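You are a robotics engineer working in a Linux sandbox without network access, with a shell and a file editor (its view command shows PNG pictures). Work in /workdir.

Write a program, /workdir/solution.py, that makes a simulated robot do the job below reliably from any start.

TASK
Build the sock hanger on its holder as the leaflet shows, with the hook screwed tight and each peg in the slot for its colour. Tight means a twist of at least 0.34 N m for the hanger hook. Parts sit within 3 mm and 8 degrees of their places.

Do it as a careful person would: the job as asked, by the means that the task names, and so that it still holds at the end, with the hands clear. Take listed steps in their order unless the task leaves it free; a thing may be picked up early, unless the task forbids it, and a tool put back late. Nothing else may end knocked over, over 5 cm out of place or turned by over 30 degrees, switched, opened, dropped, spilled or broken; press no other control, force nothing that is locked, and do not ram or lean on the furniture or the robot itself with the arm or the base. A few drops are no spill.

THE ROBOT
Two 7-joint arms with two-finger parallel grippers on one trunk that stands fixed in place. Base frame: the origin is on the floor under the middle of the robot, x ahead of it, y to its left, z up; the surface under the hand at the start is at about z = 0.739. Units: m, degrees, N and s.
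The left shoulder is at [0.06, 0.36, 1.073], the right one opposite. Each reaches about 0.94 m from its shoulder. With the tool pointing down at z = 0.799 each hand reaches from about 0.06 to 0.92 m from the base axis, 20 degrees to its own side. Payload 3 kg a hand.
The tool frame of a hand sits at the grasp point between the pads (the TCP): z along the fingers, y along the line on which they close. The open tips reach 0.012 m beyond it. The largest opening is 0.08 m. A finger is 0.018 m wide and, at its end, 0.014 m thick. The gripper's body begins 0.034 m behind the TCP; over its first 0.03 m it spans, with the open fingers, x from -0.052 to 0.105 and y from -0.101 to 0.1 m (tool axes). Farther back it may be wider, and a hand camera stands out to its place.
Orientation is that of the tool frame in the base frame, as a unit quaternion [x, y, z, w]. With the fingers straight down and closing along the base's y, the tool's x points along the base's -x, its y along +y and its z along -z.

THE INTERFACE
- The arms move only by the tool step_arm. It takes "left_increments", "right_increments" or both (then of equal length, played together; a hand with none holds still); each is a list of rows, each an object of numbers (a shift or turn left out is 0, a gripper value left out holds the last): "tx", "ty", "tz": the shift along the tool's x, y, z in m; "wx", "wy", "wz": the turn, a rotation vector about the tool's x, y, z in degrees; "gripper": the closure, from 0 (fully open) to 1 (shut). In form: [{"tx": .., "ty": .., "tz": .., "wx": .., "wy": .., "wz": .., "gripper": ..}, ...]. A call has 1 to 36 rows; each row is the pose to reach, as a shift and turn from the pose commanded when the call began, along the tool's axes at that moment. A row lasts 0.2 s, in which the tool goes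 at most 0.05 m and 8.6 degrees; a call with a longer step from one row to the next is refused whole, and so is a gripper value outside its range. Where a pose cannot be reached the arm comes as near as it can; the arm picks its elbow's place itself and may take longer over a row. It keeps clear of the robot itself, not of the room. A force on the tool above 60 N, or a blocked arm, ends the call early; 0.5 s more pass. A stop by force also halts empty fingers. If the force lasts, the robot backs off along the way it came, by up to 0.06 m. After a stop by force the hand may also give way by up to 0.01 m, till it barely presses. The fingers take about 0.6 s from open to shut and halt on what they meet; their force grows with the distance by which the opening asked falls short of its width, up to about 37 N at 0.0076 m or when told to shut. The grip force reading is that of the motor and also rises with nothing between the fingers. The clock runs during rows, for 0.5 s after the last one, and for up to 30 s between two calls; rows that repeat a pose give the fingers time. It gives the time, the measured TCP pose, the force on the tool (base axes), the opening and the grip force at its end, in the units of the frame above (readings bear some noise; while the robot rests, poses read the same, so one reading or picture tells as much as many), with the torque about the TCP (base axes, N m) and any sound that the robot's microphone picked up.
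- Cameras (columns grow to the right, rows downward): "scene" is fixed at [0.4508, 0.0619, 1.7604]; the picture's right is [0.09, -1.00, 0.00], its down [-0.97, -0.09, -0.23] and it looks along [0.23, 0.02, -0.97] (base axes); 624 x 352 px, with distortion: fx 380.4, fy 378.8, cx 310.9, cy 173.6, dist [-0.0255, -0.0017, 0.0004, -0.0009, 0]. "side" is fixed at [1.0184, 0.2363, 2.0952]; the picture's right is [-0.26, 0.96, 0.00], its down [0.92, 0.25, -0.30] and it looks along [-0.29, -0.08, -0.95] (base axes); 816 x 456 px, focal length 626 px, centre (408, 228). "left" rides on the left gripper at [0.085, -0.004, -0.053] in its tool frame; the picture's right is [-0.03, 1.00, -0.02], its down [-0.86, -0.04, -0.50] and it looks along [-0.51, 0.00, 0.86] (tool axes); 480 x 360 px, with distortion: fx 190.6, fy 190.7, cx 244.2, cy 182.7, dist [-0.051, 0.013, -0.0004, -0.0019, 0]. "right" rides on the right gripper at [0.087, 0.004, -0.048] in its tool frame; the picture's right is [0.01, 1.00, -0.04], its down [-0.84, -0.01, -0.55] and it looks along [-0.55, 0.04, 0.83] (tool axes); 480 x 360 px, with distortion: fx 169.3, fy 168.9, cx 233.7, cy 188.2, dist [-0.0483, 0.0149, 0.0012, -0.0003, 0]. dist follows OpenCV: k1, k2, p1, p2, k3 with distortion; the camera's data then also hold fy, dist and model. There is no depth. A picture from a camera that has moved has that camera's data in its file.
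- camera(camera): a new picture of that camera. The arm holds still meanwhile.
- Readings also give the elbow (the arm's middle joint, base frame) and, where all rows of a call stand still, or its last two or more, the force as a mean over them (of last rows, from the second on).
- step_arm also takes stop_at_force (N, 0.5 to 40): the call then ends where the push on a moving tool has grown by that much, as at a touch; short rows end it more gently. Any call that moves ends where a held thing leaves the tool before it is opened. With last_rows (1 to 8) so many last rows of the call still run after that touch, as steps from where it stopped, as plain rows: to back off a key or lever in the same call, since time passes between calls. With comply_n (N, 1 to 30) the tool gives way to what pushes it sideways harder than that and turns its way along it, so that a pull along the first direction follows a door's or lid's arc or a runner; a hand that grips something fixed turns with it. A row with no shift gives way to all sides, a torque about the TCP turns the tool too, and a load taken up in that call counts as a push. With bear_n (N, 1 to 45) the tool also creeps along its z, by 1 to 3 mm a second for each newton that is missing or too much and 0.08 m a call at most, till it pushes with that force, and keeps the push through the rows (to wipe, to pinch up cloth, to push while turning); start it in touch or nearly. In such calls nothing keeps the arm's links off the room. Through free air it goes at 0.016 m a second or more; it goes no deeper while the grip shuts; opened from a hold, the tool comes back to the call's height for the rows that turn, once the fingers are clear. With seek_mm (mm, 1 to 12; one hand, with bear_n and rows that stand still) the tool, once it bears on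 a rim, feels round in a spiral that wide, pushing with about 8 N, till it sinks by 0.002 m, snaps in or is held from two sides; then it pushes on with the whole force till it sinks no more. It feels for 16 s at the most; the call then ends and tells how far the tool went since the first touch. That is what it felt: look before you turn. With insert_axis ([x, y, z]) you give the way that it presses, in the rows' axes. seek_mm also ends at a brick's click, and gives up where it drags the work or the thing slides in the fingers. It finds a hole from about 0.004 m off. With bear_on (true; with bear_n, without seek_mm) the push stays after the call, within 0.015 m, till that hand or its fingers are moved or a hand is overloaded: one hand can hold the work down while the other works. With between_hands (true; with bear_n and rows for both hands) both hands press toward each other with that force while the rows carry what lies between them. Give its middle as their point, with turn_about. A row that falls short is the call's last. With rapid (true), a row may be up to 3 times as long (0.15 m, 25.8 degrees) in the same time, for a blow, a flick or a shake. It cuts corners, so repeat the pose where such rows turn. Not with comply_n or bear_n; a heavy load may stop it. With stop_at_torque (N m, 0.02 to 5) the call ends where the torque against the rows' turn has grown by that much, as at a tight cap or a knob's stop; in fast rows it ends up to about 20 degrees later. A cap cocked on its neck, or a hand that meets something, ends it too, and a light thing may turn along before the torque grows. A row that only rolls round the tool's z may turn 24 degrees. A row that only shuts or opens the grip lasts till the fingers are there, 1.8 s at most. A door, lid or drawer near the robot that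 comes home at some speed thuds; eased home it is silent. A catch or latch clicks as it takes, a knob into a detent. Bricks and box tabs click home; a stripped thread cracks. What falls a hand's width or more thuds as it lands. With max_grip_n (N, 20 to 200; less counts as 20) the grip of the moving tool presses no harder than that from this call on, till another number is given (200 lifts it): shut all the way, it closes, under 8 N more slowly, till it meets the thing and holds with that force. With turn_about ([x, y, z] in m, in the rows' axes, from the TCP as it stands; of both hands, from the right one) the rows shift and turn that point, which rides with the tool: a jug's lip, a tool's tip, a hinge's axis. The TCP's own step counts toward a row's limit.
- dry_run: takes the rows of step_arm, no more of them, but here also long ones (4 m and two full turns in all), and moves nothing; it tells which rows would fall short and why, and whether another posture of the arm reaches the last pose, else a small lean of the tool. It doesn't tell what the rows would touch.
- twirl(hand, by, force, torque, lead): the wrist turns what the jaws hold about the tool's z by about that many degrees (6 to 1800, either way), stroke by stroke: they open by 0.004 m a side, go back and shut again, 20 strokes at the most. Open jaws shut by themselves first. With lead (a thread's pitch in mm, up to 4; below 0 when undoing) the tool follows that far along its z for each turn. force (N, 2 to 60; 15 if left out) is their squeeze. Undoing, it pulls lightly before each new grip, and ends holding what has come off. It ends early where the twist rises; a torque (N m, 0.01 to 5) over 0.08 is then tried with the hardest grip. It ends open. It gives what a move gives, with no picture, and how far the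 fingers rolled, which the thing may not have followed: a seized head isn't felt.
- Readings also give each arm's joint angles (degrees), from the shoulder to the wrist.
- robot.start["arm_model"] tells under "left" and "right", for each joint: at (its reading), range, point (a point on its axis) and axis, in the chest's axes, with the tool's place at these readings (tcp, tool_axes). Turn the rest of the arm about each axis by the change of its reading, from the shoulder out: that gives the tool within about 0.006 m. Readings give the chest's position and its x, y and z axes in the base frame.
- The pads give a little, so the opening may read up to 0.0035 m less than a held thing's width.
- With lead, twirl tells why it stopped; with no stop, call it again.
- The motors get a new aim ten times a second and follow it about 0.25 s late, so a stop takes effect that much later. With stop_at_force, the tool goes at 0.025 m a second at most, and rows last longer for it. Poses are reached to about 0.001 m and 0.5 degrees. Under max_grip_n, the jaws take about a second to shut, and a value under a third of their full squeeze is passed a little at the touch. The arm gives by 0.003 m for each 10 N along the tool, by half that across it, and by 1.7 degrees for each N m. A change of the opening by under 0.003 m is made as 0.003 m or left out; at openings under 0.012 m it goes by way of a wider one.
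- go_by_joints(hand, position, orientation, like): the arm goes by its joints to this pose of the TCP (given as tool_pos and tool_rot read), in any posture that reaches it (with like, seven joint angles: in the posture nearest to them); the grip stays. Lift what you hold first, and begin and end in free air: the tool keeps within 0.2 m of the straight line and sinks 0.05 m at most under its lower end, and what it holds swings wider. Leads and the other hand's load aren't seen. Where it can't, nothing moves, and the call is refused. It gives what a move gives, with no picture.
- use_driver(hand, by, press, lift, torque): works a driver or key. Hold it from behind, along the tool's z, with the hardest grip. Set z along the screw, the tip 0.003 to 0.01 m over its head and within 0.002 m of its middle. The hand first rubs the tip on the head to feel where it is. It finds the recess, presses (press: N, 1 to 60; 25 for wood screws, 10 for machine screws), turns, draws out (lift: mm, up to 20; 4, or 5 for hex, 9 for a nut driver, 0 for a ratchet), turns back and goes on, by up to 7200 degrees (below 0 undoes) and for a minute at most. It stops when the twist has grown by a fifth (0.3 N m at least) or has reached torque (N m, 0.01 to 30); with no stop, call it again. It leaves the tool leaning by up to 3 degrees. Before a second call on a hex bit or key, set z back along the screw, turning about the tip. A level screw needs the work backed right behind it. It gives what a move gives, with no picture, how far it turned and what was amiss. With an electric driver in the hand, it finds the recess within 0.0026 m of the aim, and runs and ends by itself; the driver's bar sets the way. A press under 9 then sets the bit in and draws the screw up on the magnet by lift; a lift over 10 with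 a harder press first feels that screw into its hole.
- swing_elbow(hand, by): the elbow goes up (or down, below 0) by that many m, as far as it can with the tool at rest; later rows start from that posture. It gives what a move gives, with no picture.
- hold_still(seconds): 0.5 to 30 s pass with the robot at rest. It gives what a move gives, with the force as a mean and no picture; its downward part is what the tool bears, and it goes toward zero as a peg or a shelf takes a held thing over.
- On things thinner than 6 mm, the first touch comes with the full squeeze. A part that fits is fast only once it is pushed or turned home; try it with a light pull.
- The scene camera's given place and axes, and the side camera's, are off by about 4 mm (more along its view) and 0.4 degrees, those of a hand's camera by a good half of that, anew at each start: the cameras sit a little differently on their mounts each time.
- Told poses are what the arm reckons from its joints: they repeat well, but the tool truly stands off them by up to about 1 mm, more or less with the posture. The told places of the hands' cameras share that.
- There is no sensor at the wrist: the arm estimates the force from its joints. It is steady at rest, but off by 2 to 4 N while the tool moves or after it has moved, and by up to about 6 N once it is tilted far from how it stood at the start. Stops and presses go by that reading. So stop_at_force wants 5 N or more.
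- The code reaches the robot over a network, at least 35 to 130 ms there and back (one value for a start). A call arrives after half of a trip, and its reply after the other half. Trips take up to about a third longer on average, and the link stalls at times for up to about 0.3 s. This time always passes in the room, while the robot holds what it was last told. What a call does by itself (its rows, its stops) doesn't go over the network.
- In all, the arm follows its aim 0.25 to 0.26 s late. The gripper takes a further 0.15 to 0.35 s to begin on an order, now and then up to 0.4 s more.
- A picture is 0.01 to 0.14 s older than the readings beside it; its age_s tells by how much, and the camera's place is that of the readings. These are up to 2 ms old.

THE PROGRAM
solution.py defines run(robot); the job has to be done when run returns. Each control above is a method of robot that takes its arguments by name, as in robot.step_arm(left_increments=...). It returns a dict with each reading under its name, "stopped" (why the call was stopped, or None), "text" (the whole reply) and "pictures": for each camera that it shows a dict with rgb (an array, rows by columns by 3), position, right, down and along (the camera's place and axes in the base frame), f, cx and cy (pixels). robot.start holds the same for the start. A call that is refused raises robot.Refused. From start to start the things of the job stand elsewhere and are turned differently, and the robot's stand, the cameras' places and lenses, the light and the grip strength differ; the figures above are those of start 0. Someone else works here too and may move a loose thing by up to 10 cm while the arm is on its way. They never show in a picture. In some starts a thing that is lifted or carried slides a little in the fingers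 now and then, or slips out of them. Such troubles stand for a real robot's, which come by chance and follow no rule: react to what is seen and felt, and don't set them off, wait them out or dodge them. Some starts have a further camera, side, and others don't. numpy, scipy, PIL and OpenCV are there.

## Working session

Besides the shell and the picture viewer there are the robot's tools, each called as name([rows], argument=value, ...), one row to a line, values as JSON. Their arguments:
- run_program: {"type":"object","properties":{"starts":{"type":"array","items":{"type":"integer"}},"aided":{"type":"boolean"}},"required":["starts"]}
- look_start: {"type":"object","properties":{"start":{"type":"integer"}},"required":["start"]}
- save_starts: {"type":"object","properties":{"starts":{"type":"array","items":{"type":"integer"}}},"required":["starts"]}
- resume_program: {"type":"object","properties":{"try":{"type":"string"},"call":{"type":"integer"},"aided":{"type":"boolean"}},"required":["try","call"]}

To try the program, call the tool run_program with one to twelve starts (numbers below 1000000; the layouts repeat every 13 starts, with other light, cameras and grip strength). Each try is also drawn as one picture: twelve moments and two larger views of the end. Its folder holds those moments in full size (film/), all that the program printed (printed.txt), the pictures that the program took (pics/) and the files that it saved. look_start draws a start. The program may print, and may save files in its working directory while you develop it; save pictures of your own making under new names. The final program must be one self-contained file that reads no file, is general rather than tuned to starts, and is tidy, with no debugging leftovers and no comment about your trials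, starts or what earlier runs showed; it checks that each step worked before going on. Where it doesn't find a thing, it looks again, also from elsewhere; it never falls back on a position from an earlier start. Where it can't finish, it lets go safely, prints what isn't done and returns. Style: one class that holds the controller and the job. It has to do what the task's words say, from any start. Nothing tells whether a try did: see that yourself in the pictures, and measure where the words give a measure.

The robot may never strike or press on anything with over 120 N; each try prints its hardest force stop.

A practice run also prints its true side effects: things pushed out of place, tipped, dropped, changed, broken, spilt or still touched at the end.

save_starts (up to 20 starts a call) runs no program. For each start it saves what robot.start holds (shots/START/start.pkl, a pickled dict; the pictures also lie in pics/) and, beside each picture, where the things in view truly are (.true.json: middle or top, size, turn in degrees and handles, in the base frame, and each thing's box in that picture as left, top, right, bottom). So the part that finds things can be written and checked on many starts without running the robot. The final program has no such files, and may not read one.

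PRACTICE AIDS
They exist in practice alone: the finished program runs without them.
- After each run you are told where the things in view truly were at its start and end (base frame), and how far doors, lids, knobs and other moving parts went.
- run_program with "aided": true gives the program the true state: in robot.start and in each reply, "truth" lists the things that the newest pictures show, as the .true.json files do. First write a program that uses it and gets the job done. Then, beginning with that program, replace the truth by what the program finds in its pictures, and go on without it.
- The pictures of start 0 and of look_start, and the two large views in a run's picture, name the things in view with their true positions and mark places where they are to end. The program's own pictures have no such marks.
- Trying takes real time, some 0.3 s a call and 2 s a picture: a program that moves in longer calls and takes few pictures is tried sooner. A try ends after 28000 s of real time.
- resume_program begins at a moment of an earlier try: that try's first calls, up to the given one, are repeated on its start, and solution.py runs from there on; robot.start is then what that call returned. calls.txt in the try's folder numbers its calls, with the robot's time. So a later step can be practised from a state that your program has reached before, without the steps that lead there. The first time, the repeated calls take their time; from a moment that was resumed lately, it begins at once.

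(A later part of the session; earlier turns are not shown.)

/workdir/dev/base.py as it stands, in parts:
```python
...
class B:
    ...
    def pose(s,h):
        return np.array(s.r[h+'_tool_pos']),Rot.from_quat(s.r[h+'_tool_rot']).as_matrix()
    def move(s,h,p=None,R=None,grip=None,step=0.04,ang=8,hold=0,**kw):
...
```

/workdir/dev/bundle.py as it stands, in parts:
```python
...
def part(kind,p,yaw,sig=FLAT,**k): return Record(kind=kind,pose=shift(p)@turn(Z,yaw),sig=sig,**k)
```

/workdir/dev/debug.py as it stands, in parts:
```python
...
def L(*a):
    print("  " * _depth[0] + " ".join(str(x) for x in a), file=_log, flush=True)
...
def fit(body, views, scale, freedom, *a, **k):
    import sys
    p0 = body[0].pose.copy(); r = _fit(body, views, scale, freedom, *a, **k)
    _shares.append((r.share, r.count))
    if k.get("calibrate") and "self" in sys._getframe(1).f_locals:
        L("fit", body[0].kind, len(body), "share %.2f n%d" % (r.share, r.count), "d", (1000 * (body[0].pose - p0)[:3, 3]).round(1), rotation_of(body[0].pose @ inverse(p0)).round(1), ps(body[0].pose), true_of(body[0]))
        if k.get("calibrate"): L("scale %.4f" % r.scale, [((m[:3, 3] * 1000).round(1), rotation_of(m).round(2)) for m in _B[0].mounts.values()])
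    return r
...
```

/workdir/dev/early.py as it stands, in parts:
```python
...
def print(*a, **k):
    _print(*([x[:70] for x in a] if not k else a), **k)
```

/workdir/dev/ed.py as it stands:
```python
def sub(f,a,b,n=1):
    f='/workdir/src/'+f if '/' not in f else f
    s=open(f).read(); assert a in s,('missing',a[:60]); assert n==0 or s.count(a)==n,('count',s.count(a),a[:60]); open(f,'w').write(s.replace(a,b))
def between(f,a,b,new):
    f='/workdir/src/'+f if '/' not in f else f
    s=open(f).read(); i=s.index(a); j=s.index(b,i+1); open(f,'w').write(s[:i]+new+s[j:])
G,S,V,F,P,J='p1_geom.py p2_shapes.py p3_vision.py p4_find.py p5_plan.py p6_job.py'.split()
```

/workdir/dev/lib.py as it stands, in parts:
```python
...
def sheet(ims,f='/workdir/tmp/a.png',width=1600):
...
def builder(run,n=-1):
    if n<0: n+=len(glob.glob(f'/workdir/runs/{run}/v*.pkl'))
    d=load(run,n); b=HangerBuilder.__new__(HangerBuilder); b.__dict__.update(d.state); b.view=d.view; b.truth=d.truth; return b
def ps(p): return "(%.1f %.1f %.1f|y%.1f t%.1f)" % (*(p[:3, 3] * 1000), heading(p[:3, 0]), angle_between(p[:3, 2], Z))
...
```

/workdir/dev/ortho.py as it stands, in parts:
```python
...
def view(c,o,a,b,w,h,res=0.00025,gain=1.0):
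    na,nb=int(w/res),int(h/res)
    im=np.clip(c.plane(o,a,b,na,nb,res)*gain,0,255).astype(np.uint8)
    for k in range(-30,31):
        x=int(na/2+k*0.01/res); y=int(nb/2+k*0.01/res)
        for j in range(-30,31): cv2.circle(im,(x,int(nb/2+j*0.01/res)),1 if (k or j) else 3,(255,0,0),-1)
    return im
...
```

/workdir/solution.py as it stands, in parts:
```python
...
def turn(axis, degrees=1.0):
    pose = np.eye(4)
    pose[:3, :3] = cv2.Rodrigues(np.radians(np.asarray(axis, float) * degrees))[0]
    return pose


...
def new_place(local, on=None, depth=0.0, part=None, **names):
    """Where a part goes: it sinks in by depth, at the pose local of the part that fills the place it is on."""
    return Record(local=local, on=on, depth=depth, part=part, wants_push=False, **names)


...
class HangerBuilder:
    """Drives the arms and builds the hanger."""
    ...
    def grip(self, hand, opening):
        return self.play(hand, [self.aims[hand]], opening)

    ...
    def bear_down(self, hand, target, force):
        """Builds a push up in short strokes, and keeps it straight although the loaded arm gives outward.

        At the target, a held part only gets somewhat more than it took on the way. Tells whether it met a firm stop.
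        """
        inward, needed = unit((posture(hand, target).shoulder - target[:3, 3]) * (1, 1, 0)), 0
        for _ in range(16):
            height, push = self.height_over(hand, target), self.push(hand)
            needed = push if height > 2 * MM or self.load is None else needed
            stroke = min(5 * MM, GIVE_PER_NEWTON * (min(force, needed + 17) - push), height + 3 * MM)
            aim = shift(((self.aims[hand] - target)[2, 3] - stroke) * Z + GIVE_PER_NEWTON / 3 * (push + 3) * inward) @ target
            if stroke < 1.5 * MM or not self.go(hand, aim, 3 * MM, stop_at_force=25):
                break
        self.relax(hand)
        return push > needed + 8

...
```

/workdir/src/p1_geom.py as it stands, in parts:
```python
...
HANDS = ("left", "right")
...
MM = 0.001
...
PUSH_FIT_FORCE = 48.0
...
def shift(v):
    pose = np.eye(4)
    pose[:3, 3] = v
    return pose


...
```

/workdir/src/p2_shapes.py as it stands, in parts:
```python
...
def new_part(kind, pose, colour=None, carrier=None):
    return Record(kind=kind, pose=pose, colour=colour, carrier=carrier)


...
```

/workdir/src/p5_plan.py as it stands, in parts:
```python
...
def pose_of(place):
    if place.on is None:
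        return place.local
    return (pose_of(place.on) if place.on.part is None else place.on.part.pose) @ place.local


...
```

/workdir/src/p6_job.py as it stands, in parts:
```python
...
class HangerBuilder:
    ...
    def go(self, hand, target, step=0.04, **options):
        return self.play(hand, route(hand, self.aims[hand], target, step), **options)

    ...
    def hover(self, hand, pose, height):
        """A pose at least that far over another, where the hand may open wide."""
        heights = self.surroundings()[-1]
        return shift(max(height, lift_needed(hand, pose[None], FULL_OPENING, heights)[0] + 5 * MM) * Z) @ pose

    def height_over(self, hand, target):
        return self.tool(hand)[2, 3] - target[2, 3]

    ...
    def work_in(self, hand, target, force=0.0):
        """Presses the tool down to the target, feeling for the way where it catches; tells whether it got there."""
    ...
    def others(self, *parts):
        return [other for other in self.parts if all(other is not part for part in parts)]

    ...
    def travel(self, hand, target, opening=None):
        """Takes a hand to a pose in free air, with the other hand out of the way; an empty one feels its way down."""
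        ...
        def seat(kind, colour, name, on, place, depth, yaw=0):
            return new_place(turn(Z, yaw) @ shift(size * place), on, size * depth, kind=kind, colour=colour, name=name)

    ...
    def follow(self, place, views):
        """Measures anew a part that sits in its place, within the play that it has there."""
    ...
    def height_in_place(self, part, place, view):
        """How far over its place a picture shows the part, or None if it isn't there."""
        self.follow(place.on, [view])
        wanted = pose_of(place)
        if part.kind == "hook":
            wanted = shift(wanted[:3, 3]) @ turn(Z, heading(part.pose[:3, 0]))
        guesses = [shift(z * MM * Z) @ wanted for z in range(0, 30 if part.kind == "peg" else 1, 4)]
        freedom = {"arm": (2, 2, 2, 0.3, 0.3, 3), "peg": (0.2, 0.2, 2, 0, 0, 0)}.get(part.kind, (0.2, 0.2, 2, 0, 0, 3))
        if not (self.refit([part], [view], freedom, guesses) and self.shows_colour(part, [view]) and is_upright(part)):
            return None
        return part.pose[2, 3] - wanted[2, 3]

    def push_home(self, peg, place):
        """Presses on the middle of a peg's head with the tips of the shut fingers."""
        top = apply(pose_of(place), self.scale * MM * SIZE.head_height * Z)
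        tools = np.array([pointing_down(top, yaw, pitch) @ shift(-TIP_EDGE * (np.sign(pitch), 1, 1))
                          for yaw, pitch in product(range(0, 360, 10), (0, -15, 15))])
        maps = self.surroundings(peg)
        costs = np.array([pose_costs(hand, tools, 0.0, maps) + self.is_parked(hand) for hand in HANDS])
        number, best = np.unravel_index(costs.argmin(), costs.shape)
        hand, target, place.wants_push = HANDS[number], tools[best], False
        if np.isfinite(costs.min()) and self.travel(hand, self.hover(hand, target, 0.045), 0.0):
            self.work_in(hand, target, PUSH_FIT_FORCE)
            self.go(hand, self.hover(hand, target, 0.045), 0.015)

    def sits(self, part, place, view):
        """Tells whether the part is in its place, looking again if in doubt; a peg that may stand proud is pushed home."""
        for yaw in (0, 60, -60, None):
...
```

```bash
cd /workdir && cat src/p1_geom.py | sed -n 1,60p; cat dev/debug.py; cat dev/bias.py
```

```text
"""Builds the sock hanger on its holder: hub, four arms, hook and twelve pegs.

Poses are 4 x 4 matrices in the base frame, lengths are metres and angles degrees.
Every part has a small solid model. Its pose comes from fitting the model's edges to
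pictures of the hand cameras; grips are chosen by reach and clearance.
"""
from contextlib import suppress
from functools import lru_cache
from itertools import permutations, product
from types import SimpleNamespace as Record

import cv2
import numpy as np
from numpy.linalg import inv as inverse
from scipy import ndimage
from scipy.optimize import linear_sum_assignment
from scipy.spatial.transform import Rotation

HANDS = ("left", "right")
SIDES = {"left": 1, "right": -1}
X, Y, Z = np.eye(3)
MM = 0.001
FULL_OPENING = 0.08
PIXEL_OFFSET = 0.5
TABLE_HEIGHT = 0.739
TABLE_SIDES = np.array(list(product((-0.07, 0.2), (-0.57, 0.57), [0])))
AREA = np.array([[0.40, -0.70], [1.20, 0.76]])

SHOULDER = np.array([0.06, 0.36, 1.073])
UPPER_ARM, FOREARM, WRIST_OFFSET, WRIST_BACK = 0.3266, 0.3928, 0.088, 0.207
ROLL_MIDDLE, ROLL_RANGE = -45.0, 164.0

# Boxes round the gripper's body, its camera and the wrist, in mm in the tool frame.
HAND_FRONT = [((-19, -101, -50), (19, 101, -34)), ((-52, -28, -80), (-19, 28, -35)),
              ((62, -24, -80), (108, 24, -33))]
HAND_BACK = [((-26, -102, -75), (26, 102, -55)), ((-32, -104, -106), (32, 104, -75)),
             ((30, -24, -110), (108, 24, -80)), ((-52, -52, -250), (52, 52, -106))]
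MARGIN_COSTS = {1: np.inf, 3: 6.0, 6: 2.0, 12: 0.7}
REGRIP_COST = 6.0
ROUGH_COST = 45.0
MOST_MOVES = 60
MOST_DEAD_ENDS = 4
DRAG_HEIGHT = 10 * MM
CLEAR_HEIGHT = 0.14

GIVE_PER_NEWTON = 0.45 * MM
PUSH_FIT_LENGTH = 27 * MM
PUSH_FIT_FORCE = 48.0
PROBES = MM * np.array([(0, 0), (0, 1.7), (0, -1.7), (0, 3.4), (0, -3.4), (7, 0), (-7, 0), (0, 5), (0, -5)])
SOCKET_PLAY = 2.85
THREAD_LEAD = 1.7 * MM
TIGHT_TWIST = 0.6
TIP_EDGE = MM * np.array([7, 0, 11.5])
CAMERA_IN_TOOL = np.array([0.085, 0.0, -0.05])
PARKED = np.array([0.55, 0.66, 1.06])
PARKED_JOINTS = [-31, 5, 0, 113, 0, 61, -31]
OVERVIEW = (("right", 0.62, -0.25), ("right", 0.60, 0.0), ("left", 0.62, 0.42), ("left", 0.62, 0.2), ("left", 0.60, 0.0))

# Sizes of the kit in mm; one common scale factor is measured at every start.
SIZE = Record(


# ======== DEV ONLY ========
import pickle, time, copy, traceback
np.set_printoptions(precision=4, suppress=True, linewidth=200)
_log = open("log.txt", "w"); _depth = [0]; _B = [None]; _n = [0]
def L(*a):
    print("  " * _depth[0] + " ".join(str(x) for x in a), file=_log, flush=True)
def ps(p):
    return "(%.1f %.1f %.1f|y%.1f t%.1f)" % (*(p[:3, 3] * 1000), heading(p[:3, 0]), min(angle_between(p[:3, 2], Z), 999))
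def brief(x):
    if isinstance(x, np.ndarray): return ps(x) if x.shape == (4, 4) else (str(x) if x.size < 7 else "arr")
    if isinstance(x, Record):
        if hasattr(x, "rgb"): return "view%s" % getattr(x, "n", "")
        if hasattr(x, "name"): return x.name
        if hasattr(x, "depth"): return "station"
        if hasattr(x, "grip"): return "move[%.1f %s %s grip%s end%s final=%s]" % (x.cost, x.hand, brief(x.part), ps(x.grip), ps(pose_of(x.place) @ x.way), getattr(x.place, "name", "station"))
        if hasattr(x, "kind"): return "%s/%s%s" % (x.kind, getattr(x, "colour", ""), ps(x.pose))
        return str({k: brief(v) for k, v in vars(x).items()})
    if isinstance(x, (list, tuple)): return "[" + ",".join(brief(y) for y in x) + "]" if len(x) < 7 and not (len(x) > 2 and hasattr(x[0], "kind")) else "[%d]" % len(x)
    if isinstance(x, float): return "%.4g" % x
    return str(x)
def wrap(name):
    f = getattr(HangerBuilder, name)
    def g(self, *a, **k):
        L(name, *[brief(x) for x in a], *["%s=%s" % (x, brief(y)) for x, y in k.items()]); _depth[0] += 1; t = time.process_time()
        try: r = f(self, *a, **k)
        finally: _depth[0] -= 1
        t = time.process_time() - t
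        if r is not None or t > 2: L("=" + name, brief(r), "cpu%.1f" % t if t > 2 else "")
        return r
    setattr(HangerBuilder, name, g)
QUIET = set("loose_parts __init__ height_over push straighten tool opening play go rise others surroundings path_to arrived look plan hover with_pegs stations refit park grip holding free_parts built twist is_parked relax follow shows_colour taking_costs hemmed_in_by way_out rack_slots work build".split())
for _name, _f in list(vars(HangerBuilder).items()):
    if callable(_f) and _name not in QUIET: wrap(_name)
_look = HangerBuilder.look
def look(self, hand):
    v = _look(self, hand); v.n = _n[0]; _n[0] += 1
    pickle.dump(dict(view=v, parts=self.parts, scale=self.scale, table=self.table, truth=self.robot.truth, state={k: x for k, x in vars(self).items() if k not in ("robot", "reading")}), open("v%03d.pkl" % v.n, "wb"))
    L("PIC", v.n, hand); return v
HangerBuilder.look = look
_fit = fit
def fit(body, views, scale, freedom, *a, **k):
    import sys
    p0 = body[0].pose.copy(); r = _fit(body, views, scale, freedom, *a, **k)
    _shares.append((r.share, r.count))
    if k.get("calibrate") and "self" in sys._getframe(1).f_locals:
        L("fit", body[0].kind, len(body), "share %.2f n%d" % (r.share, r.count), "d", (1000 * (body[0].pose - p0)[:3, 3]).round(1), rotation_of(body[0].pose @ inverse(p0)).round(1), ps(body[0].pose), true_of(body[0]))
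        if k.get("calibrate"): L("scale %.4f" % r.scale, [((m[:3, 3] * 1000).round(1), rotation_of(m).round(2)) for m in _B[0].mounts.values()])
    return r
_shares = []
def said(name, part, p0):
    L(name, part.kind, "%.2f n%d /%d" % (*max(_shares), len(_shares)), "d", (1000 * (part.pose - p0)[:3, 3]).round(1), rotation_of(part.pose @ inverse(p0)).round(1), ps(part.pose), true_of(part))
_refit = HangerBuilder.refit
def refit(self, body, *a, **k):
    p0 = body[0].pose.copy(); _shares.clear(); r = _refit(self, body, *a, **k); said("refit", body[0], p0); return r
HangerBuilder.refit = refit
_mh = measure_held
def measure_held(part, view, *a, **k):
    _shares.clear(); r = _mh(part, view, *a, **k); said("held", new_part(part.kind, view.tool @ r), part.pose); return r
def true_of(part):
    T = [x for x in _B[0].robot.truth or [] if part.kind in x["name"]]
    if not T: return ""
    c = _B[0].scale * model(part.kind).corners; c = apply(part.pose, (c.min(0) + c.max(0)) / 2)
    x = min(T, key=lambda x: np.linalg.norm(x["centre"] - c))
    return "TRUE d%s y%s t%s" % ((1000 * (x["centre"] - c)).round(1), x.get("yaw"), x.get("tilt"))
class Proxy:
    def __init__(s, r): s.r = r; s.start = r.start; s.Refused = r.Refused; s.truth = None; s.n = 0
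    def __getattr__(s, name):
        def f(**k):
            d = getattr(s.r, name)(**k); s.n += 1
            if name == "camera": s.truth = d.get("truth"); return d
            if name == "dry_run": L("#%d dry" % s.n, d["text"][:150]); return d
            hs = [h for h in HANDS if h + "_increments" in k or k.get("hand") == h]
            for h in hs:
                rows = k.get(h + "_increments", [{}]); o = {a: b for a, b in k.items() if "increments" not in a}
                L("#%d %s %s %dr" % (s.n, name if name != "step_arm" else "", h[0], len(rows)), "g%.0f" % (80 - 80 * rows[-1]["gripper"]) if "gripper" in rows[-1] else "", o or "",
                  (1000 * np.array(d[h + "_tool_pos"])).round(1), "F", d[h + "_ft_force"], "Tz", d[h + "_wrist_torque"][2], "w%.1f/%.0f" % (1000 * d[h + "_grip_width"], d[h + "_gripper_force"]),
                  "q", np.int32(d[h + "_joint angles"]), "t%.0f" % d["time_s"], ("STOP " + d["stopped"]) if d["stopped"] else "",
                  {a: b for a, b in d.items() if a not in s.start and "mean force" not in a and a != "truth" and "joints allow" not in a} or "")
            return d
        return f
def run(robot):
    b = _B[0] = HangerBuilder(Proxy(robot))
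    try: b.work()
    except Exception: L(traceback.format_exc()); print(traceback.format_exc()[-200:])
def restore(self, run, n):
    d = pickle.load(open("/workdir/runs/%s/v%03d.pkl" % (run, n), "rb"))
    if "state" in d:
        self.__dict__.update(d["state"])
        for p in self.parts:
            if not hasattr(p, "carrier"): p.carrier = p.rack
        return
    v = d["view"]; self.parts, self.scale, self.table = d["parts"], d["scale"], d["table"]
    self.mounts[v.hand][:] = v.mount; self.balances[v.hand][:] = v.balance; self.holder = self.parts[0]


# forced early contact of pegs
_ip = HangerBuilder.insert_peg
_RB = np.random.default_rng(5)
def insert_peg(self, move, target):
    if move.place.on.part.kind == "arm":
        rim = shift((move.place.depth - move.way[2, 3]) * Z) @ target
        if self.go(move.hand, shift(-7 * MM * Z) @ rim, 5 * MM, stop_at_force=7):
            b = np.array([_RB.uniform(-1.5, 1.5), _RB.choice([-1, 1]) * _RB.uniform(1.2, 2.2)])
            L("BIAS", b.round(1))
            bias = shift(pose_of(move.place)[:3, :2] @ b * MM)
            self.go(move.hand, bias @ self.aims[move.hand])
            target = bias @ target
    return _ip(self, move, target)
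HangerBuilder.insert_peg = insert_peg
HangerBuilder.square_up = lambda self: True
```

```bash
cd /workdir && sed -n 246,301p src/p6_job.py; cat dev/lib.py; ls runs | tail -30; cat dev/ps.py
```

```text
                return order
        raise RuntimeError("the leaflet's colours can't be read")

    def lay_out(self, colours):
        """The seats of all parts, grouped in the leaflet's steps."""
        s, size = SIZE, self.scale * MM

        def seat(kind, colour, name, on, place, depth, yaw=0):
            return new_place(turn(Z, yaw) @ shift(size * place), on, size * depth, kind=kind, colour=colour, name=name)

        holder = new_place(self.holder.pose, part=self.holder)
        hub = seat("hub", "teal", "hub", holder, (s.socket_top - s.hub_bottom) * Z, s.hub_bottom)
        arm_place = (s.hub_hole_at - s.tenon_at) * X + s.arm_seat * Z
        arms = [seat("arm", "white", f"arm {n + 1}", hub, arm_place, s.hub_top - s.arm_seat, 90 * n) for n in range(4)]
        hook_height = s.arm_seat + s.arm_top
        hook = seat("hook", "teal", "hook", hub, hook_height * Z, s.stud_top - hook_height)
        pegs = [[seat("peg", colour, f"{colour} peg of {arm.name}", arm,
                      (s.slot_first + slot * s.slot_pitch) * X + s.arm_top * Z, s.peg_length) for arm in arms]
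                for slot, colour in enumerate(colours)]
        return [[hub], arms, [hook], *pegs]

    def with_pegs(self, part):
        """A part together with the pegs that hang in it."""
        return [part] + [peg for peg in self.parts if peg.carrier is part]

    def refit(self, body, views, freedom, guesses=None, pivot=None):
        """Fits parts anew from guessed poses of the first one; tells whether the pictures show them."""
        trials = [[new_part(part.kind, guess @ inverse(body[0].pose) @ part.pose) for part in body]
                  for guess in guesses or [body[0].pose]]
        results = [fit(trial, views, self.scale, freedom, (6, 4, 3, 2, 2), self.others(*body),
                       None if pivot is None else shift(apply(trial[0].pose, pivot))) for trial in trials]
        shares = [result.share * (result.count >= 12) for result in results]
        if max(shares) > 0.55:
            for part, found in zip(body, trials[np.argmax(shares)]):
                part.pose = found.pose
        return max(shares) > 0.55

    def follow(self, place, views):
        """Measures anew a part that sits in its place, within the play that it has there."""
        part, tenon = place.part, self.scale * MM * SIZE.tenon_at * X
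        if part.kind == "rack":
            return self.refit(self.with_pegs(part), views, (2, 2, 0, 0, 0, 1.5))
        if part.kind != "arm":
            turns = [pose_of(place) @ turn(Z, angle) for angle in (0, -2, 2)]
            return self.refit([part], views, (0.5, 0.5, 0, 0, 0, 1.5), turns)
        swings = [pose_of(place) @ shift(tenon) @ turn(Z, angle) @ shift(-tenon) for angle in range(-9, 10, 3)]
        return self.refit(self.with_pegs(part), views, (1.5, 1.5, 0, 0, 0, 2), [part.pose] + swings, tenon)

    def shows_colour(self, part, views):
        if part.kind == "peg" and part.pose[2, 2] > 0.9:
            rgb = colour_at(views, apply(part.pose, MM * SIZE.head_height * Z))
            return rgb is not None and nearest_colour(rgb) == part.colour
        matches = [evidence(view, part.colour, self.table, self.scale, self.others(part)) for view in views]
        score, area = silhouette_score(part, views, matches, self.scale)
        return score > 0.2 * area

import glob,pickle,sys,os,json,time
sys.path.insert(0,'/workdir/dev')
for _f in sorted(glob.glob('/workdir/src/p*.py')): exec(compile(open(_f).read(),_f,'exec'))
np.set_printoptions(precision=4,suppress=True,linewidth=170)
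def lview(f,mounts,opening=0.08):
    d=pickle.load(open(f,'rb')); r=d['r']
    st=pickle.load(open('/workdir/shots/%s/start.pkl'%f.split('_start')[1].split('/')[0],'rb'))
    v=make_view(d)
    for h in HANDS:
        if st['pictures'][h]['f']==d['f']:
            T=shift(st[h+'_tool_pos']); T[:3,:3]=Rotation.from_quat(st[h+'_tool_rot']).as_matrix()
            v=make_view(d,h,v.told@inverse(make_view(st['pictures'][h]).told)@T,opening,mounts.setdefault(h,np.eye(4)))
    v.r=r; v.name=f; return v
def overlay(v,parts,scale,zoom=3,crop=True,others=None,size=None):
    im=cv2.resize(v.rgb,None,fx=zoom,fy=zoom,interpolation=cv2.INTER_CUBIC); allp=[]
    for p in parts:
        P,T,_=outline(p,v,scale,parts if others is None else others)
        if len(P)==0: continue
        o,s,_=find_edges(v,P,T,3); px=(project(v,P)[0]+0.5)*zoom-0.5; allp.append(px)
        for q,a,b in zip(px,o,s): cv2.circle(im,tuple(np.round(q).astype(int)),1,(0,255,0) if abs(a)<0.7 and b>3 else (255,0,0),-1)
    if crop and allp:
        px=np.vstack(allp); lo=np.maximum(px.min(0)-12*zoom,0).astype(int); hi=(px.max(0)+12*zoom).astype(int)
        im=im[lo[1]:hi[1],lo[0]:hi[0]]
    if size and max(im.shape[:2])>size: k=size/max(im.shape[:2]); im=cv2.resize(im,None,fx=k,fy=k,interpolation=cv2.INTER_AREA)
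    return im[::-1,::-1].copy() if v.hand else im
def sheet(ims,f='/workdir/tmp/a.png',width=1600):
    rows=[[]]
    for i in ims:
        if rows[-1] and sum(j.shape[1]+3 for j in rows[-1])+i.shape[1]>width: rows.append([])
        rows[-1].append(i)
    rs=[]
    for r in rows:
        H=max(i.shape[0] for i in r); rs.append(np.hstack([np.pad(i,((0,H-i.shape[0]),(0,3),(0,0))) for i in r]))
    W=max(i.shape[1] for i in rs)
    cv2.imwrite(f,np.vstack([np.pad(i,((0,3),(0,W-i.shape[1]),(0,0))) for i in rs])[...,::-1])
def label(im,t):
    im=np.ascontiguousarray(im); cv2.putText(im,str(t),(3,13),0,0.42,(0,0,0),3); cv2.putText(im,str(t),(3,13),0,0.42,(255,255,0),1); return im
def load(run,n):
    d=pickle.load(open(f'/workdir/runs/{run}/v{n:03d}.pkl','rb')); return Record(**d)
def survey_views(run,count=13):
    st=load(run,count+1).state
    V=[load(run,n).view for n in range(count)]
    for v in V: v.mount=st['mounts'][v.hand]; v.balance=st['balances'][v.hand]
    return V,Record(**st)
def builder(run,n=-1):
    if n<0: n+=len(glob.glob(f'/workdir/runs/{run}/v*.pkl'))
    d=load(run,n); b=HangerBuilder.__new__(HangerBuilder); b.__dict__.update(d.state); b.view=d.view; b.truth=d.truth; return b
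def ps(p): return "(%.1f %.1f %.1f|y%.1f t%.1f)" % (*(p[:3, 3] * 1000), heading(p[:3, 0]), angle_between(p[:3, 2], Z))
def raw_view(run,n,b,opening=0.08):
    """a picture of a run without debug files, with mounts from builder b of the same start"""
    f=glob.glob(f'/workdir/runs/{run}/pics/{n:03d}_*.png')[0]; hand=f[:-4].split('_')[-1]
    d=json.load(open(f[:-4]+'.json')); d['rgb']=cv2.imread(f)[...,::-1].copy()
    v=make_view(d); ref=[x for x in b.refs if x.hand==hand][0]
    return make_view(d,hand,v.told@inverse(ref.told)@ref.tool,opening,b.mounts[hand],b.balances[hand])
032_start64
032_start65
032_start66
032_start67
033_start68
033_start69
033_start70
033_start71
033_start72
033_start73
033_start74
033_start75
033_start76
033_start88
034_start77
034_start78
034_start79
034_start80
034_start81
034_start82
034_start83
034_start84
034_start85
034_start86
034_start87
034_start89
036_start59
036_start85
036_start87
036_start89
"""ps.py RUNPREFIX... : peg insertions that stopped early"""
import sys,re,glob
tot=0
for run in sorted(sum([glob.glob('/workdir/runs/%s*/log.txt'%p) for p in sys.argv[1:]],[])):
    t=[l.strip() for l in open(run)]
    for n,l in enumerate(t):
        if l.startswith('insert_peg') and 'of arm' in l:
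            z=float(re.findall(r'\((\S+) (\S+) (\S+)\|y\S+ t(\S+)\)',l)[-1][2]); tilt=float(re.findall(r'\((\S+) (\S+) (\S+)\|y\S+ t(\S+)\)',l)[-1][3]); tot+=1
            end=float(re.search(r'end\(\S+ \S+ (\S+)\|',l)[1])
            out=[]; early=False
            for k in t[n+1:]:
                if k.startswith('=insert_peg'): break
                m=re.match(r'#\d+ +\w +\d+r +(\{.*?\})? *\[ *(\S+) +(\S+) +(\S+) *\] F \[(\S+), (\S+), (\S+)\]',k)
                if m:
                    tag='seek' if 'seek' in k else 'S' if 'STOP' in k else ''
                    out.append('%s%.0f/%.0fN'%(tag,float(m[4])-z,float(m[7])))
            if out and any(o.startswith('S') for o in out[:3]): print(run.split('/')[-2][1:].replace('start',''),n+1,'t%.0f'%(180-tilt),' '.join(out[:16]))
print(tot)
```

```bash
cd /workdir && cp -r src src_v036 && cat > tmp/e.py <<'EOF'
exec(open('/workdir/dev/ed.py').read())
sub(J,'''        guesses = [shift(z * MM * Z) @ wanted for z in range(0, 30 if part.kind == "peg" else 1, 4)]
''','''        guesses = [shift(z * Z) @ wanted for z in np.arange(0, place.depth if part.kind == "peg" else MM, 4 * MM)]
''')
sub(J,'''        hand, target, place.wants_push = HANDS[number], tools[best], False
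        if np.isfinite(costs.min()) and self.travel(hand, self.hover(hand, target, 0.045), 0.0):
            self.work_in(hand, target, PUSH_FIT_FORCE)
            self.go(hand, self.hover(hand, target, 0.045), 0.015)
''','''        hand, target, place.wants_push = HANDS[number], tools[best], False
        above = self.hover(hand, target, place.depth + 0.012)
        if np.isfinite(costs.min()) and self.travel(hand, above, 0.0):
            self.work_in(hand, target, PUSH_FIT_FORCE)
            place.wants_push = self.height_over(hand, target) > 5 * MM
            self.go(hand, above, 0.015)
''')
EOF
python tmp/e.py; grep -n "height_in_place" runs/034_start87/log.txt | tail -8
cat > dev/hp.py <<'EOF'
"""hp.py RUNPREFIX..: recompute peg heights"""
exec(open('/workdir/dev/lib.py').read())
import re
tot=0; t0=time.process_time()
for f in sorted(sum([glob.glob('/workdir/runs/%s*/log.txt'%p) for p in sys.argv[1:]],[])):
    run=f.split('/')[-2]; t=[l.strip() for l in open(f)]
    for n,l in enumerate(t):
        m=re.match(r'height_in_place peg/(\w+)\((\S+) (\S+) (\S+)\|.*?\) (.*) view(\d+)',l)
        if not m: continue
        old=None
        for k in t[n+1:n+8]:
            if k.startswith('=height_in_place'): old=1000*float(k.split()[1]); break
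            if k.startswith(('push_home','look_at','=sits')): break
        b=builder(run,int(m[6])); seat=[s for s in b.seats if s.name==m[5]][0]
        p=np.array([float(x) for x in m.groups()[1:4]])/1000
        peg=min([q for q in b.parts if q.kind=='peg'],key=lambda q:np.linalg.norm(q.pose[:3,3]-p))
        h=b.height_in_place(peg,seat,b.view); h=None if h is None else 1000*h; tot+=1
        if (h is None)!=(old is None) or h is not None and abs(h-old)>0.5: print(run,n+1,m[5],'view',m[6],old,h)
print(tot,(time.process_time()-t0)/tot)
EOF
cd dev && OMP_NUM_THREADS=1 python hp.py 034 036 033
```

```text
1817:      height_in_place peg/red(607.5 -174.3 819.0|y39.0 t0.7) red peg of arm 3 view97
1820:      =height_in_place 1.697e-05 
1879:      height_in_place peg/red(772.9 -197.3 876.4|y128.4 t1.4) red peg of arm 4 view100
1882:      =height_in_place 0.01138 
1895:      height_in_place peg/red(773.5 -195.7 830.2|y-53.6 t0.0) red peg of arm 4 view101
1942:      height_in_place peg/red(773.5 -195.7 830.2|y-53.6 t0.0) red peg of arm 4 view102
1988:      height_in_place peg/red(773.5 -195.7 830.2|y-53.6 t0.0) red peg of arm 4 view103
1991:      =height_in_place 0.001513 Traceback (most recent call last):
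  File "/workdir/dev/hp.py", line 14, in <module>
    b=builder(run,int(m[6])); seat=[s for s in b.seats if s.name==m[5]][0]
                                   ~~~~~~~~~~~~~~~~~~~~~~~~~~~~~~~~~~~~^^^
IndexError: list index out of range
```

```bash
cd /workdir && grep -h "height_in_place peg" runs/033_start68/log.txt | head -2; cd dev && OMP_NUM_THREADS=1 python hp.py 034 036
```

```text
Traceback (most recent call last):
  File "/workdir/dev/hp.py", line 14, in <module>
    b=builder(run,int(m[6])); seat=[s for s in b.seats if s.name==m[5]][0]
                                   ~~~~~~~~~~~~~~~~~~~~~~~~~~~~~~~~~~~~^^^
IndexError: list index out of range
```

```bash
cd /workdir && ls runs/033_start68 runs/034_start77 | head -20; grep -h "height_in_place peg" runs/03[346]*/log.txt | grep -v "of arm" | head -5
```

```text
runs/033_start68:
calls.txt
film
film.png
log.txt
pics
printed.txt
solution.py
v000.pkl
v001.pkl
v002.pkl
v003.pkl
v004.pkl
v005.pkl
v006.pkl
v007.pkl
v008.pkl
v009.pkl
v010.pkl
v011.pkl
      height_in_place peg/blue(633.8 -92.0 814.8|y95.1 t0.4) station view62
      height_in_place peg/blue(588.3 -95.5 814.4|y95.1 t0.2) station view65
      height_in_place peg/red(662.2 -227.5 813.6|y77.2 t0.5) station view71
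```

```bash
cd /workdir/dev && sed -i "s/        if not m: continue/        if not m or m[5]=='station': continue/" hp.py && OMP_NUM_THREADS=1 python hp.py 034 036
```

```text
036_start85 1206 yellow peg of arm 2 view 65 31.71 34.77165089167777
224 0.6135757331071429
```

```bash
cd /workdir/dev && ./ln 034_start87 1862 1900 170; cat > /workdir/tmp/t.py <<'EOF'
exec(open('/workdir/dev/lib.py').read())
ims=[]
for n in (100,101,103):
    b=builder('034_start87',n); seat=[s for s in b.seats if s.name=='red peg of arm 4'][0]
    peg=min([q for q in b.parts if q.kind=='peg'],key=lambda q:np.linalg.norm(q.pose[:2,3]-pose_of(seat)[:2,3]))
    b.follow(seat.on,[b.view]); w=pose_of(seat)
    out=[]
    for z in range(0,72,4):
        p=new_part('peg',shift(z*MM*Z)@w)
        r=fit([p],[b.view],b.scale,(0.2,0.2,2,0,0,0),(6,4,3,2,2),b.others(peg)); out.append('%d:%.0f %.2f/%d'%(z,1000*(p.pose-w)[2,3],r.share,r.count))
    print(n,out)
    print([ (x['name'],np.round(x['centre'],4),x.get('tilt'),x.get('yaw')) for x in b.truth if 'peg' in x['name'] and np.linalg.norm(np.array(x['centre'][:2])-w[:2,3])<0.02], ps(w))
    ims.append(cv2.resize(b.view.rgb[::-1,::-1],None,fx=1.1,fy=1.1))
sheet(ims)
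EOF
rm -f /workdir/tmp/a.png; OMP_NUM_THREADS=1 python /workdir/tmp/t.py
```

```text
100 ['0:1 0.64/29', '4:2 0.67/30', '8:7 0.67/33', '12:11 0.68/36', '16:14 0.56/31', '20:19 0.50/30', '24:24 0.50/32', '28:29 0.39/26', '32:32 0.44/31', '36:37 0.45/33', '40:40 0.48/36', '44:43 0.53/42', '48:48 0.64/53', '52:51 0.45/38', '56:57 0.56/52', '60:60 0.40/37', '64:64 0.29/27', '68:68 0.42/39']
[('hanger peg', array([ 0.773, -0.196,  0.847]), 1, 111.0)] (773.6 -195.6 818.8|y-53.6 t0.0)
101 ['0:-2 0.42/30', '4:4 0.33/26', '8:6 0.44/35', '12:8 0.38/30', '16:16 0.28/23', '20:20 0.30/25', '24:24 0.17/14', '28:28 0.25/21', '32:31 0.19/16', '36:36 0.19/16', '40:40 0.14/12', '44:45 0.17/15', '48:48 0.18/16', '52:51 0.18/16', '56:55 0.22/20', '60:61 0.24/22', '64:64 0.24/23', '68:67 0.27/26']
[('hanger peg', array([ 0.771, -0.211,  0.841]), 26, 128.0)] (769.7 -198.9 818.8|y-55.9 t0.0)
103 ['0:-0 0.47/21', '4:2 0.59/27', '8:8 0.45/24', '12:11 0.43/24', '16:16 0.44/27', '20:21 0.41/26', '24:22 0.50/32', '28:27 0.32/22', '32:33 0.36/26', '36:35 0.33/24', '40:41 0.30/24', '44:43 0.34/27', '48:49 0.30/25', '52:52 0.36/31', '56:57 0.33/30', '60:61 0.34/32', '64:62 0.34/32', '68:69 0.24/23']
[('hanger peg', array([ 0.77 , -0.201,  0.821]), 21, 123.0)] (768.4 -198.7 818.8|y-57.0 t0.0)sed: can't read runs/034_start87/log.txt: No such file or directory
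```

View /workdir/tmp/a.png

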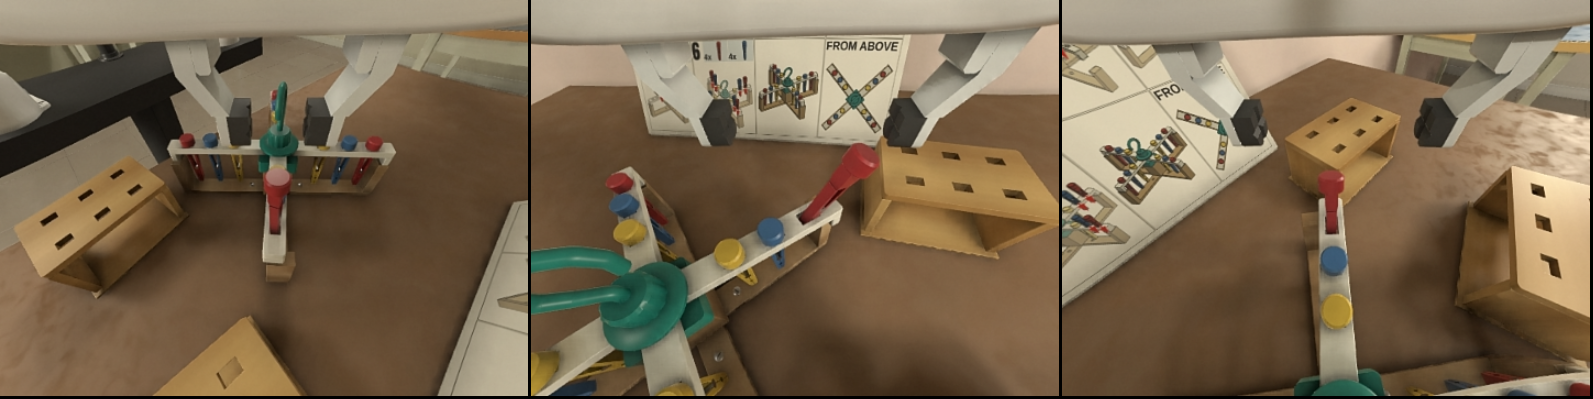

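```bash
cd /workdir && grep -n "wants_push" src/*.py && sed -n '/^def new_place/,/^def pose_of/p' src/p5_plan.py; grep -n -A22 "push_home" runs/036_start85/log.txt | cut -c1-150 | head -60
```

```text
src/p5_plan.py:297:    return Record(local=local, on=on, depth=depth, part=part, wants_push=False, **names)
src/p6_job.py:548:                    move.place.wants_push = in_arm and not (firm and self.height_over(hand, tried) < 4 * MM)
src/p6_job.py:663:        hand, target, place.wants_push = HANDS[number], tools[best], False
src/p6_job.py:667:            place.wants_push = self.height_over(hand, target) > 5 * MM
src/p6_job.py:674:            if height is not None and abs(height) < (1.8 if part.kind == "peg" else 2.5) * MM and not place.wants_push:
def new_place(local, on=None, depth=0.0, part=None, **names):
    """Where a part goes: it sinks in by depth, at the pose local of the part that fills the place it is on."""
    return Record(local=local, on=on, depth=depth, part=part, wants_push=False, **names)


def pose_of(place):
1210:      push_home peg/yellow(696.9 153.2 854.1|y141.1 t0.0) yellow peg of arm 2
1211-        travel left (697.0 149.2 890.8|y-90.0 t165.0) 0
1212-          #578  r 20r   [ 586.5 -455.7 1023.7] F [2.8, 0.4, 0.2] Tz -0.02 w27.0/0 q [-19  -1   8 128   2  47 -59] t870  
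1213-          #579  r 6r   [ 550.2 -659.8 1057.6] F [1.2, 0.3, -0.4] Tz -0.12 w27.0/0 q [-28   5  -2 113   0  60 -31] t872  
1214-          #580  l 16r g0  [698.1 149.7 890. ] F [0.5, 1.2, 1.0] Tz 0.09 w0.0/44 q [ 12  32   3 101  18  43  92] t876  
1215-        =travel True 
1216-        work_in left (697.0 149.2 845.8|y-90.0 t165.0) 48
1217-          press left (697.0 149.2 845.8|y-90.0 t165.0) 48
1218-            #581  l 9r  {'stop_at_force': 7} [698.2 149.8 882.9] F [1.1, 1.4, 1.1] Tz 0.0 w0.0/44 q [ 12  32   3 101  18  42  92] t878 STOP stopp
1219-            bear_down left (697.0 149.2 845.8|y-90.0 t165.0) 48
1220-              #582  l 2r  {'stop_at_force': 25} [697.6 150.  883. ] F [0.7, 0.1, 9.6] Tz 0.03 w0.0/44 q [ 12  32   3 102  18  42  91] t878  
1221-              #583  l 2r  {'stop_at_force': 25} [697.4 150.5 882.7] F [0.2, 1.5, 17.2] Tz 0.05 w0.0/43 q [ 12  32   3 102  19  42  91] t879  
1222-              #584  l 2r  {'stop_at_force': 25} [697.3 151.1 881.5] F [0.1, 3.4, 24.4] Tz 0.18 w0.0/44 q [ 12  32   3 102  19  41  91] t880  
1223-              #585  l 2r  {'stop_at_force': 25} [696.5 151.7 878.4] F [-0.7, 2.2, 26.2] Tz 0.41 w0.0/44 q [ 12  32   3 103  19  40  91] t881  
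1224-              #586  l 2r  {'stop_at_force': 25} [696.6 151.4 872.9] F [-1.1, 5.0, 25.1] Tz 0.32 w0.0/43 q [ 12  33   3 103  19  40  91] t882  
1225-              #587  l 2r  {'stop_at_force': 25} [696.8 151.4 867.9] F [-1.1, 3.9, 25.5] Tz 0.29 w0.0/43 q [ 12  34   3 103  19  39  90] t883  
1226-              #588  l 2r  {'stop_at_force': 25} [696.6 151.3 861.8] F [0.7, 1.9, 24.5] Tz 0.28 w0.0/44 q [ 12  34   3 102  19  39  90] t884  
1227-              #589  l 2r  {'stop_at_force': 25} [696.8 151.1 856.8] F [-0.4, 2.1, 23.7] Tz 0.31 w0.0/43 q [ 12  35   4 102  19  38  90] t885  
1228-              #590  l 2r  {'stop_at_force': 25} [696.8 151.  851.2] F [0.9, 3.5, 21.7] Tz 0.18 w0.0/44 q [ 12  35   4 102  19  38  90] t886  
1229-              #591  l 2r  {'stop_at_force': 25} [697.2 150.8 847.6] F [-0.1, 1.1, 24.8] Tz 0.21 w0.0/44 q [ 12  36   4 102  19  38  90] t887  
1230-              #592  l 2r  {'stop_at_force': 25} [697.3 150.5 847.3] F [-2.1, 1.0, 33.1] Tz 0.18 w0.0/44 q [ 12  36   4 102  19  38  89] t888  
1231-              #593  l 2r  {'stop_at_force': 25} [697.3 150.4 847.3] F [-3.2, 2.4, 41.9] Tz 0.11 w0.0/44 q [ 12  36   4 102  19  37  89] t889  
1232-              #594  l 2r  {'stop_at_force': 25} [697.2 150.5 847.3] F [1.0, 0.0, 43.6] Tz 0.12 w0.0/43 q [ 12  36   4 102  19  37  89] t890  
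```

```bash
cd /workdir && cat > tmp/e.py <<'EOF'
exec(open('/workdir/dev/ed.py').read())
sub(J,'''            place.wants_push = self.height_over(hand, target) > 5 * MM
''','''            place.wants_push = abs(self.height_over(hand, target)) > 4.5 * MM
''')
sub(J,"for _ in range(16):\n            height, push","for _ in range(24):\n            height, push")
sub(P,'''def new_place(local, on=None, depth=0.0, part=None, **names):
    """Where a part goes: it sinks in by depth, at the pose local of the part that fills the place it is on."""
    return Record(local=local, on=on, depth=depth, part=part, wants_push=False, **names)
''','''def new_place(local, on=None, depth=0.0, part=None, wants_push=False, **names):
    """Where a part goes: it sinks in by depth, at the pose local of the part that fills the place it is on."""
    return Record(local=local, on=on, depth=depth, part=part, wants_push=wants_push, **names)
''')
sub(J,'''            return new_place(turn(Z, yaw) @ shift(size * place), on, size * depth, kind=kind, colour=colour, name=name)
''','''            local = turn(Z, yaw) @ shift(size * place)
            return new_place(local, on, size * depth, wants_push=kind == "peg", kind=kind, colour=colour, name=name)
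''')
EOF
python tmp/e.py; cat src/p*.py dev/debug.py > solution.py; python -c "import solution"; cat dev/st; df -h /workdir | tail -1; du -sh runs
```

```text
#!/usr/bin/env python
"""st RUN... : one line story per run"""
import sys,re
for run in sys.argv[1:]:
    out=[]; pic=0
    for n,l in enumerate(open('/workdir/runs/%s/log.txt'%run.split('/')[-1])):
        l=l.strip()
        if l.startswith('PIC'): pic=l.split()[1]
        m=re.match(r'=next_move move\[([\d.]+) (\w)\w+ (\w+)/(\w+)\(.*?t([\d.]+)\).*final=(.*?)\]',l)
        if m: out.append('%s%s%.0f%s%s'%(m[3][:2],m[2].upper(),float(m[1]),'t%.0f'%float(m[5]) if float(m[5])>3 else '','>' if m[6]=='station' else ''))
        elif l.startswith('DROP'): out.append('DROP')
        elif 'left the tool' in l: out.append('SLIP')
        elif l.startswith('search'): out.append('S@%s'%pic)
        elif l.startswith('=search False'): out.append('LOST')
        elif re.match(r'=(pick|deliver|insert|sits|confirm|screw|square_up|travel) False',l): out.append('!%s:%d'%(l[1:4],n+1))
        elif re.match(r'(swing|push_home|feel_in|put_aside)',l): out.append(l[:4])
        elif 'Error' in l: out.append(l[:100])
    print(run[-8:],' '.join(out))
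/dev/vda        252G   21G   61G  26% /
19G	runs
```

```bash
cd /workdir && cat > dev/loose.py <<'EOF'


# forced early release of pegs, after a sideways bias
_ip2 = HangerBuilder.insert_peg
_RL = np.random.default_rng(7)
def insert_peg(self, move, target):
    if move.place.on.part.kind == "arm" and _RL.random() < 0.4:
        rim = shift((move.place.depth - move.way[2, 3]) * Z) @ target
        depth = _RL.uniform(6, 20)
        if self.go(move.hand, shift(-depth * MM * Z) @ rim, 5 * MM, stop_at_force=7):
            L("DROP early", depth)
            self.grip(move.hand, 0.04)
            return True
    return _ip2(self, move, target)
HangerBuilder.insert_peg = insert_peg
EOF
cat src/p*.py dev/debug.py dev/bias.py dev/loose.py > solution.py; python -c "import solution"; rm -rf runs/00[6-9]_* runs/01[0-9]_*/v*.pkl; du -sh runs
```

```text
19G	runs
```

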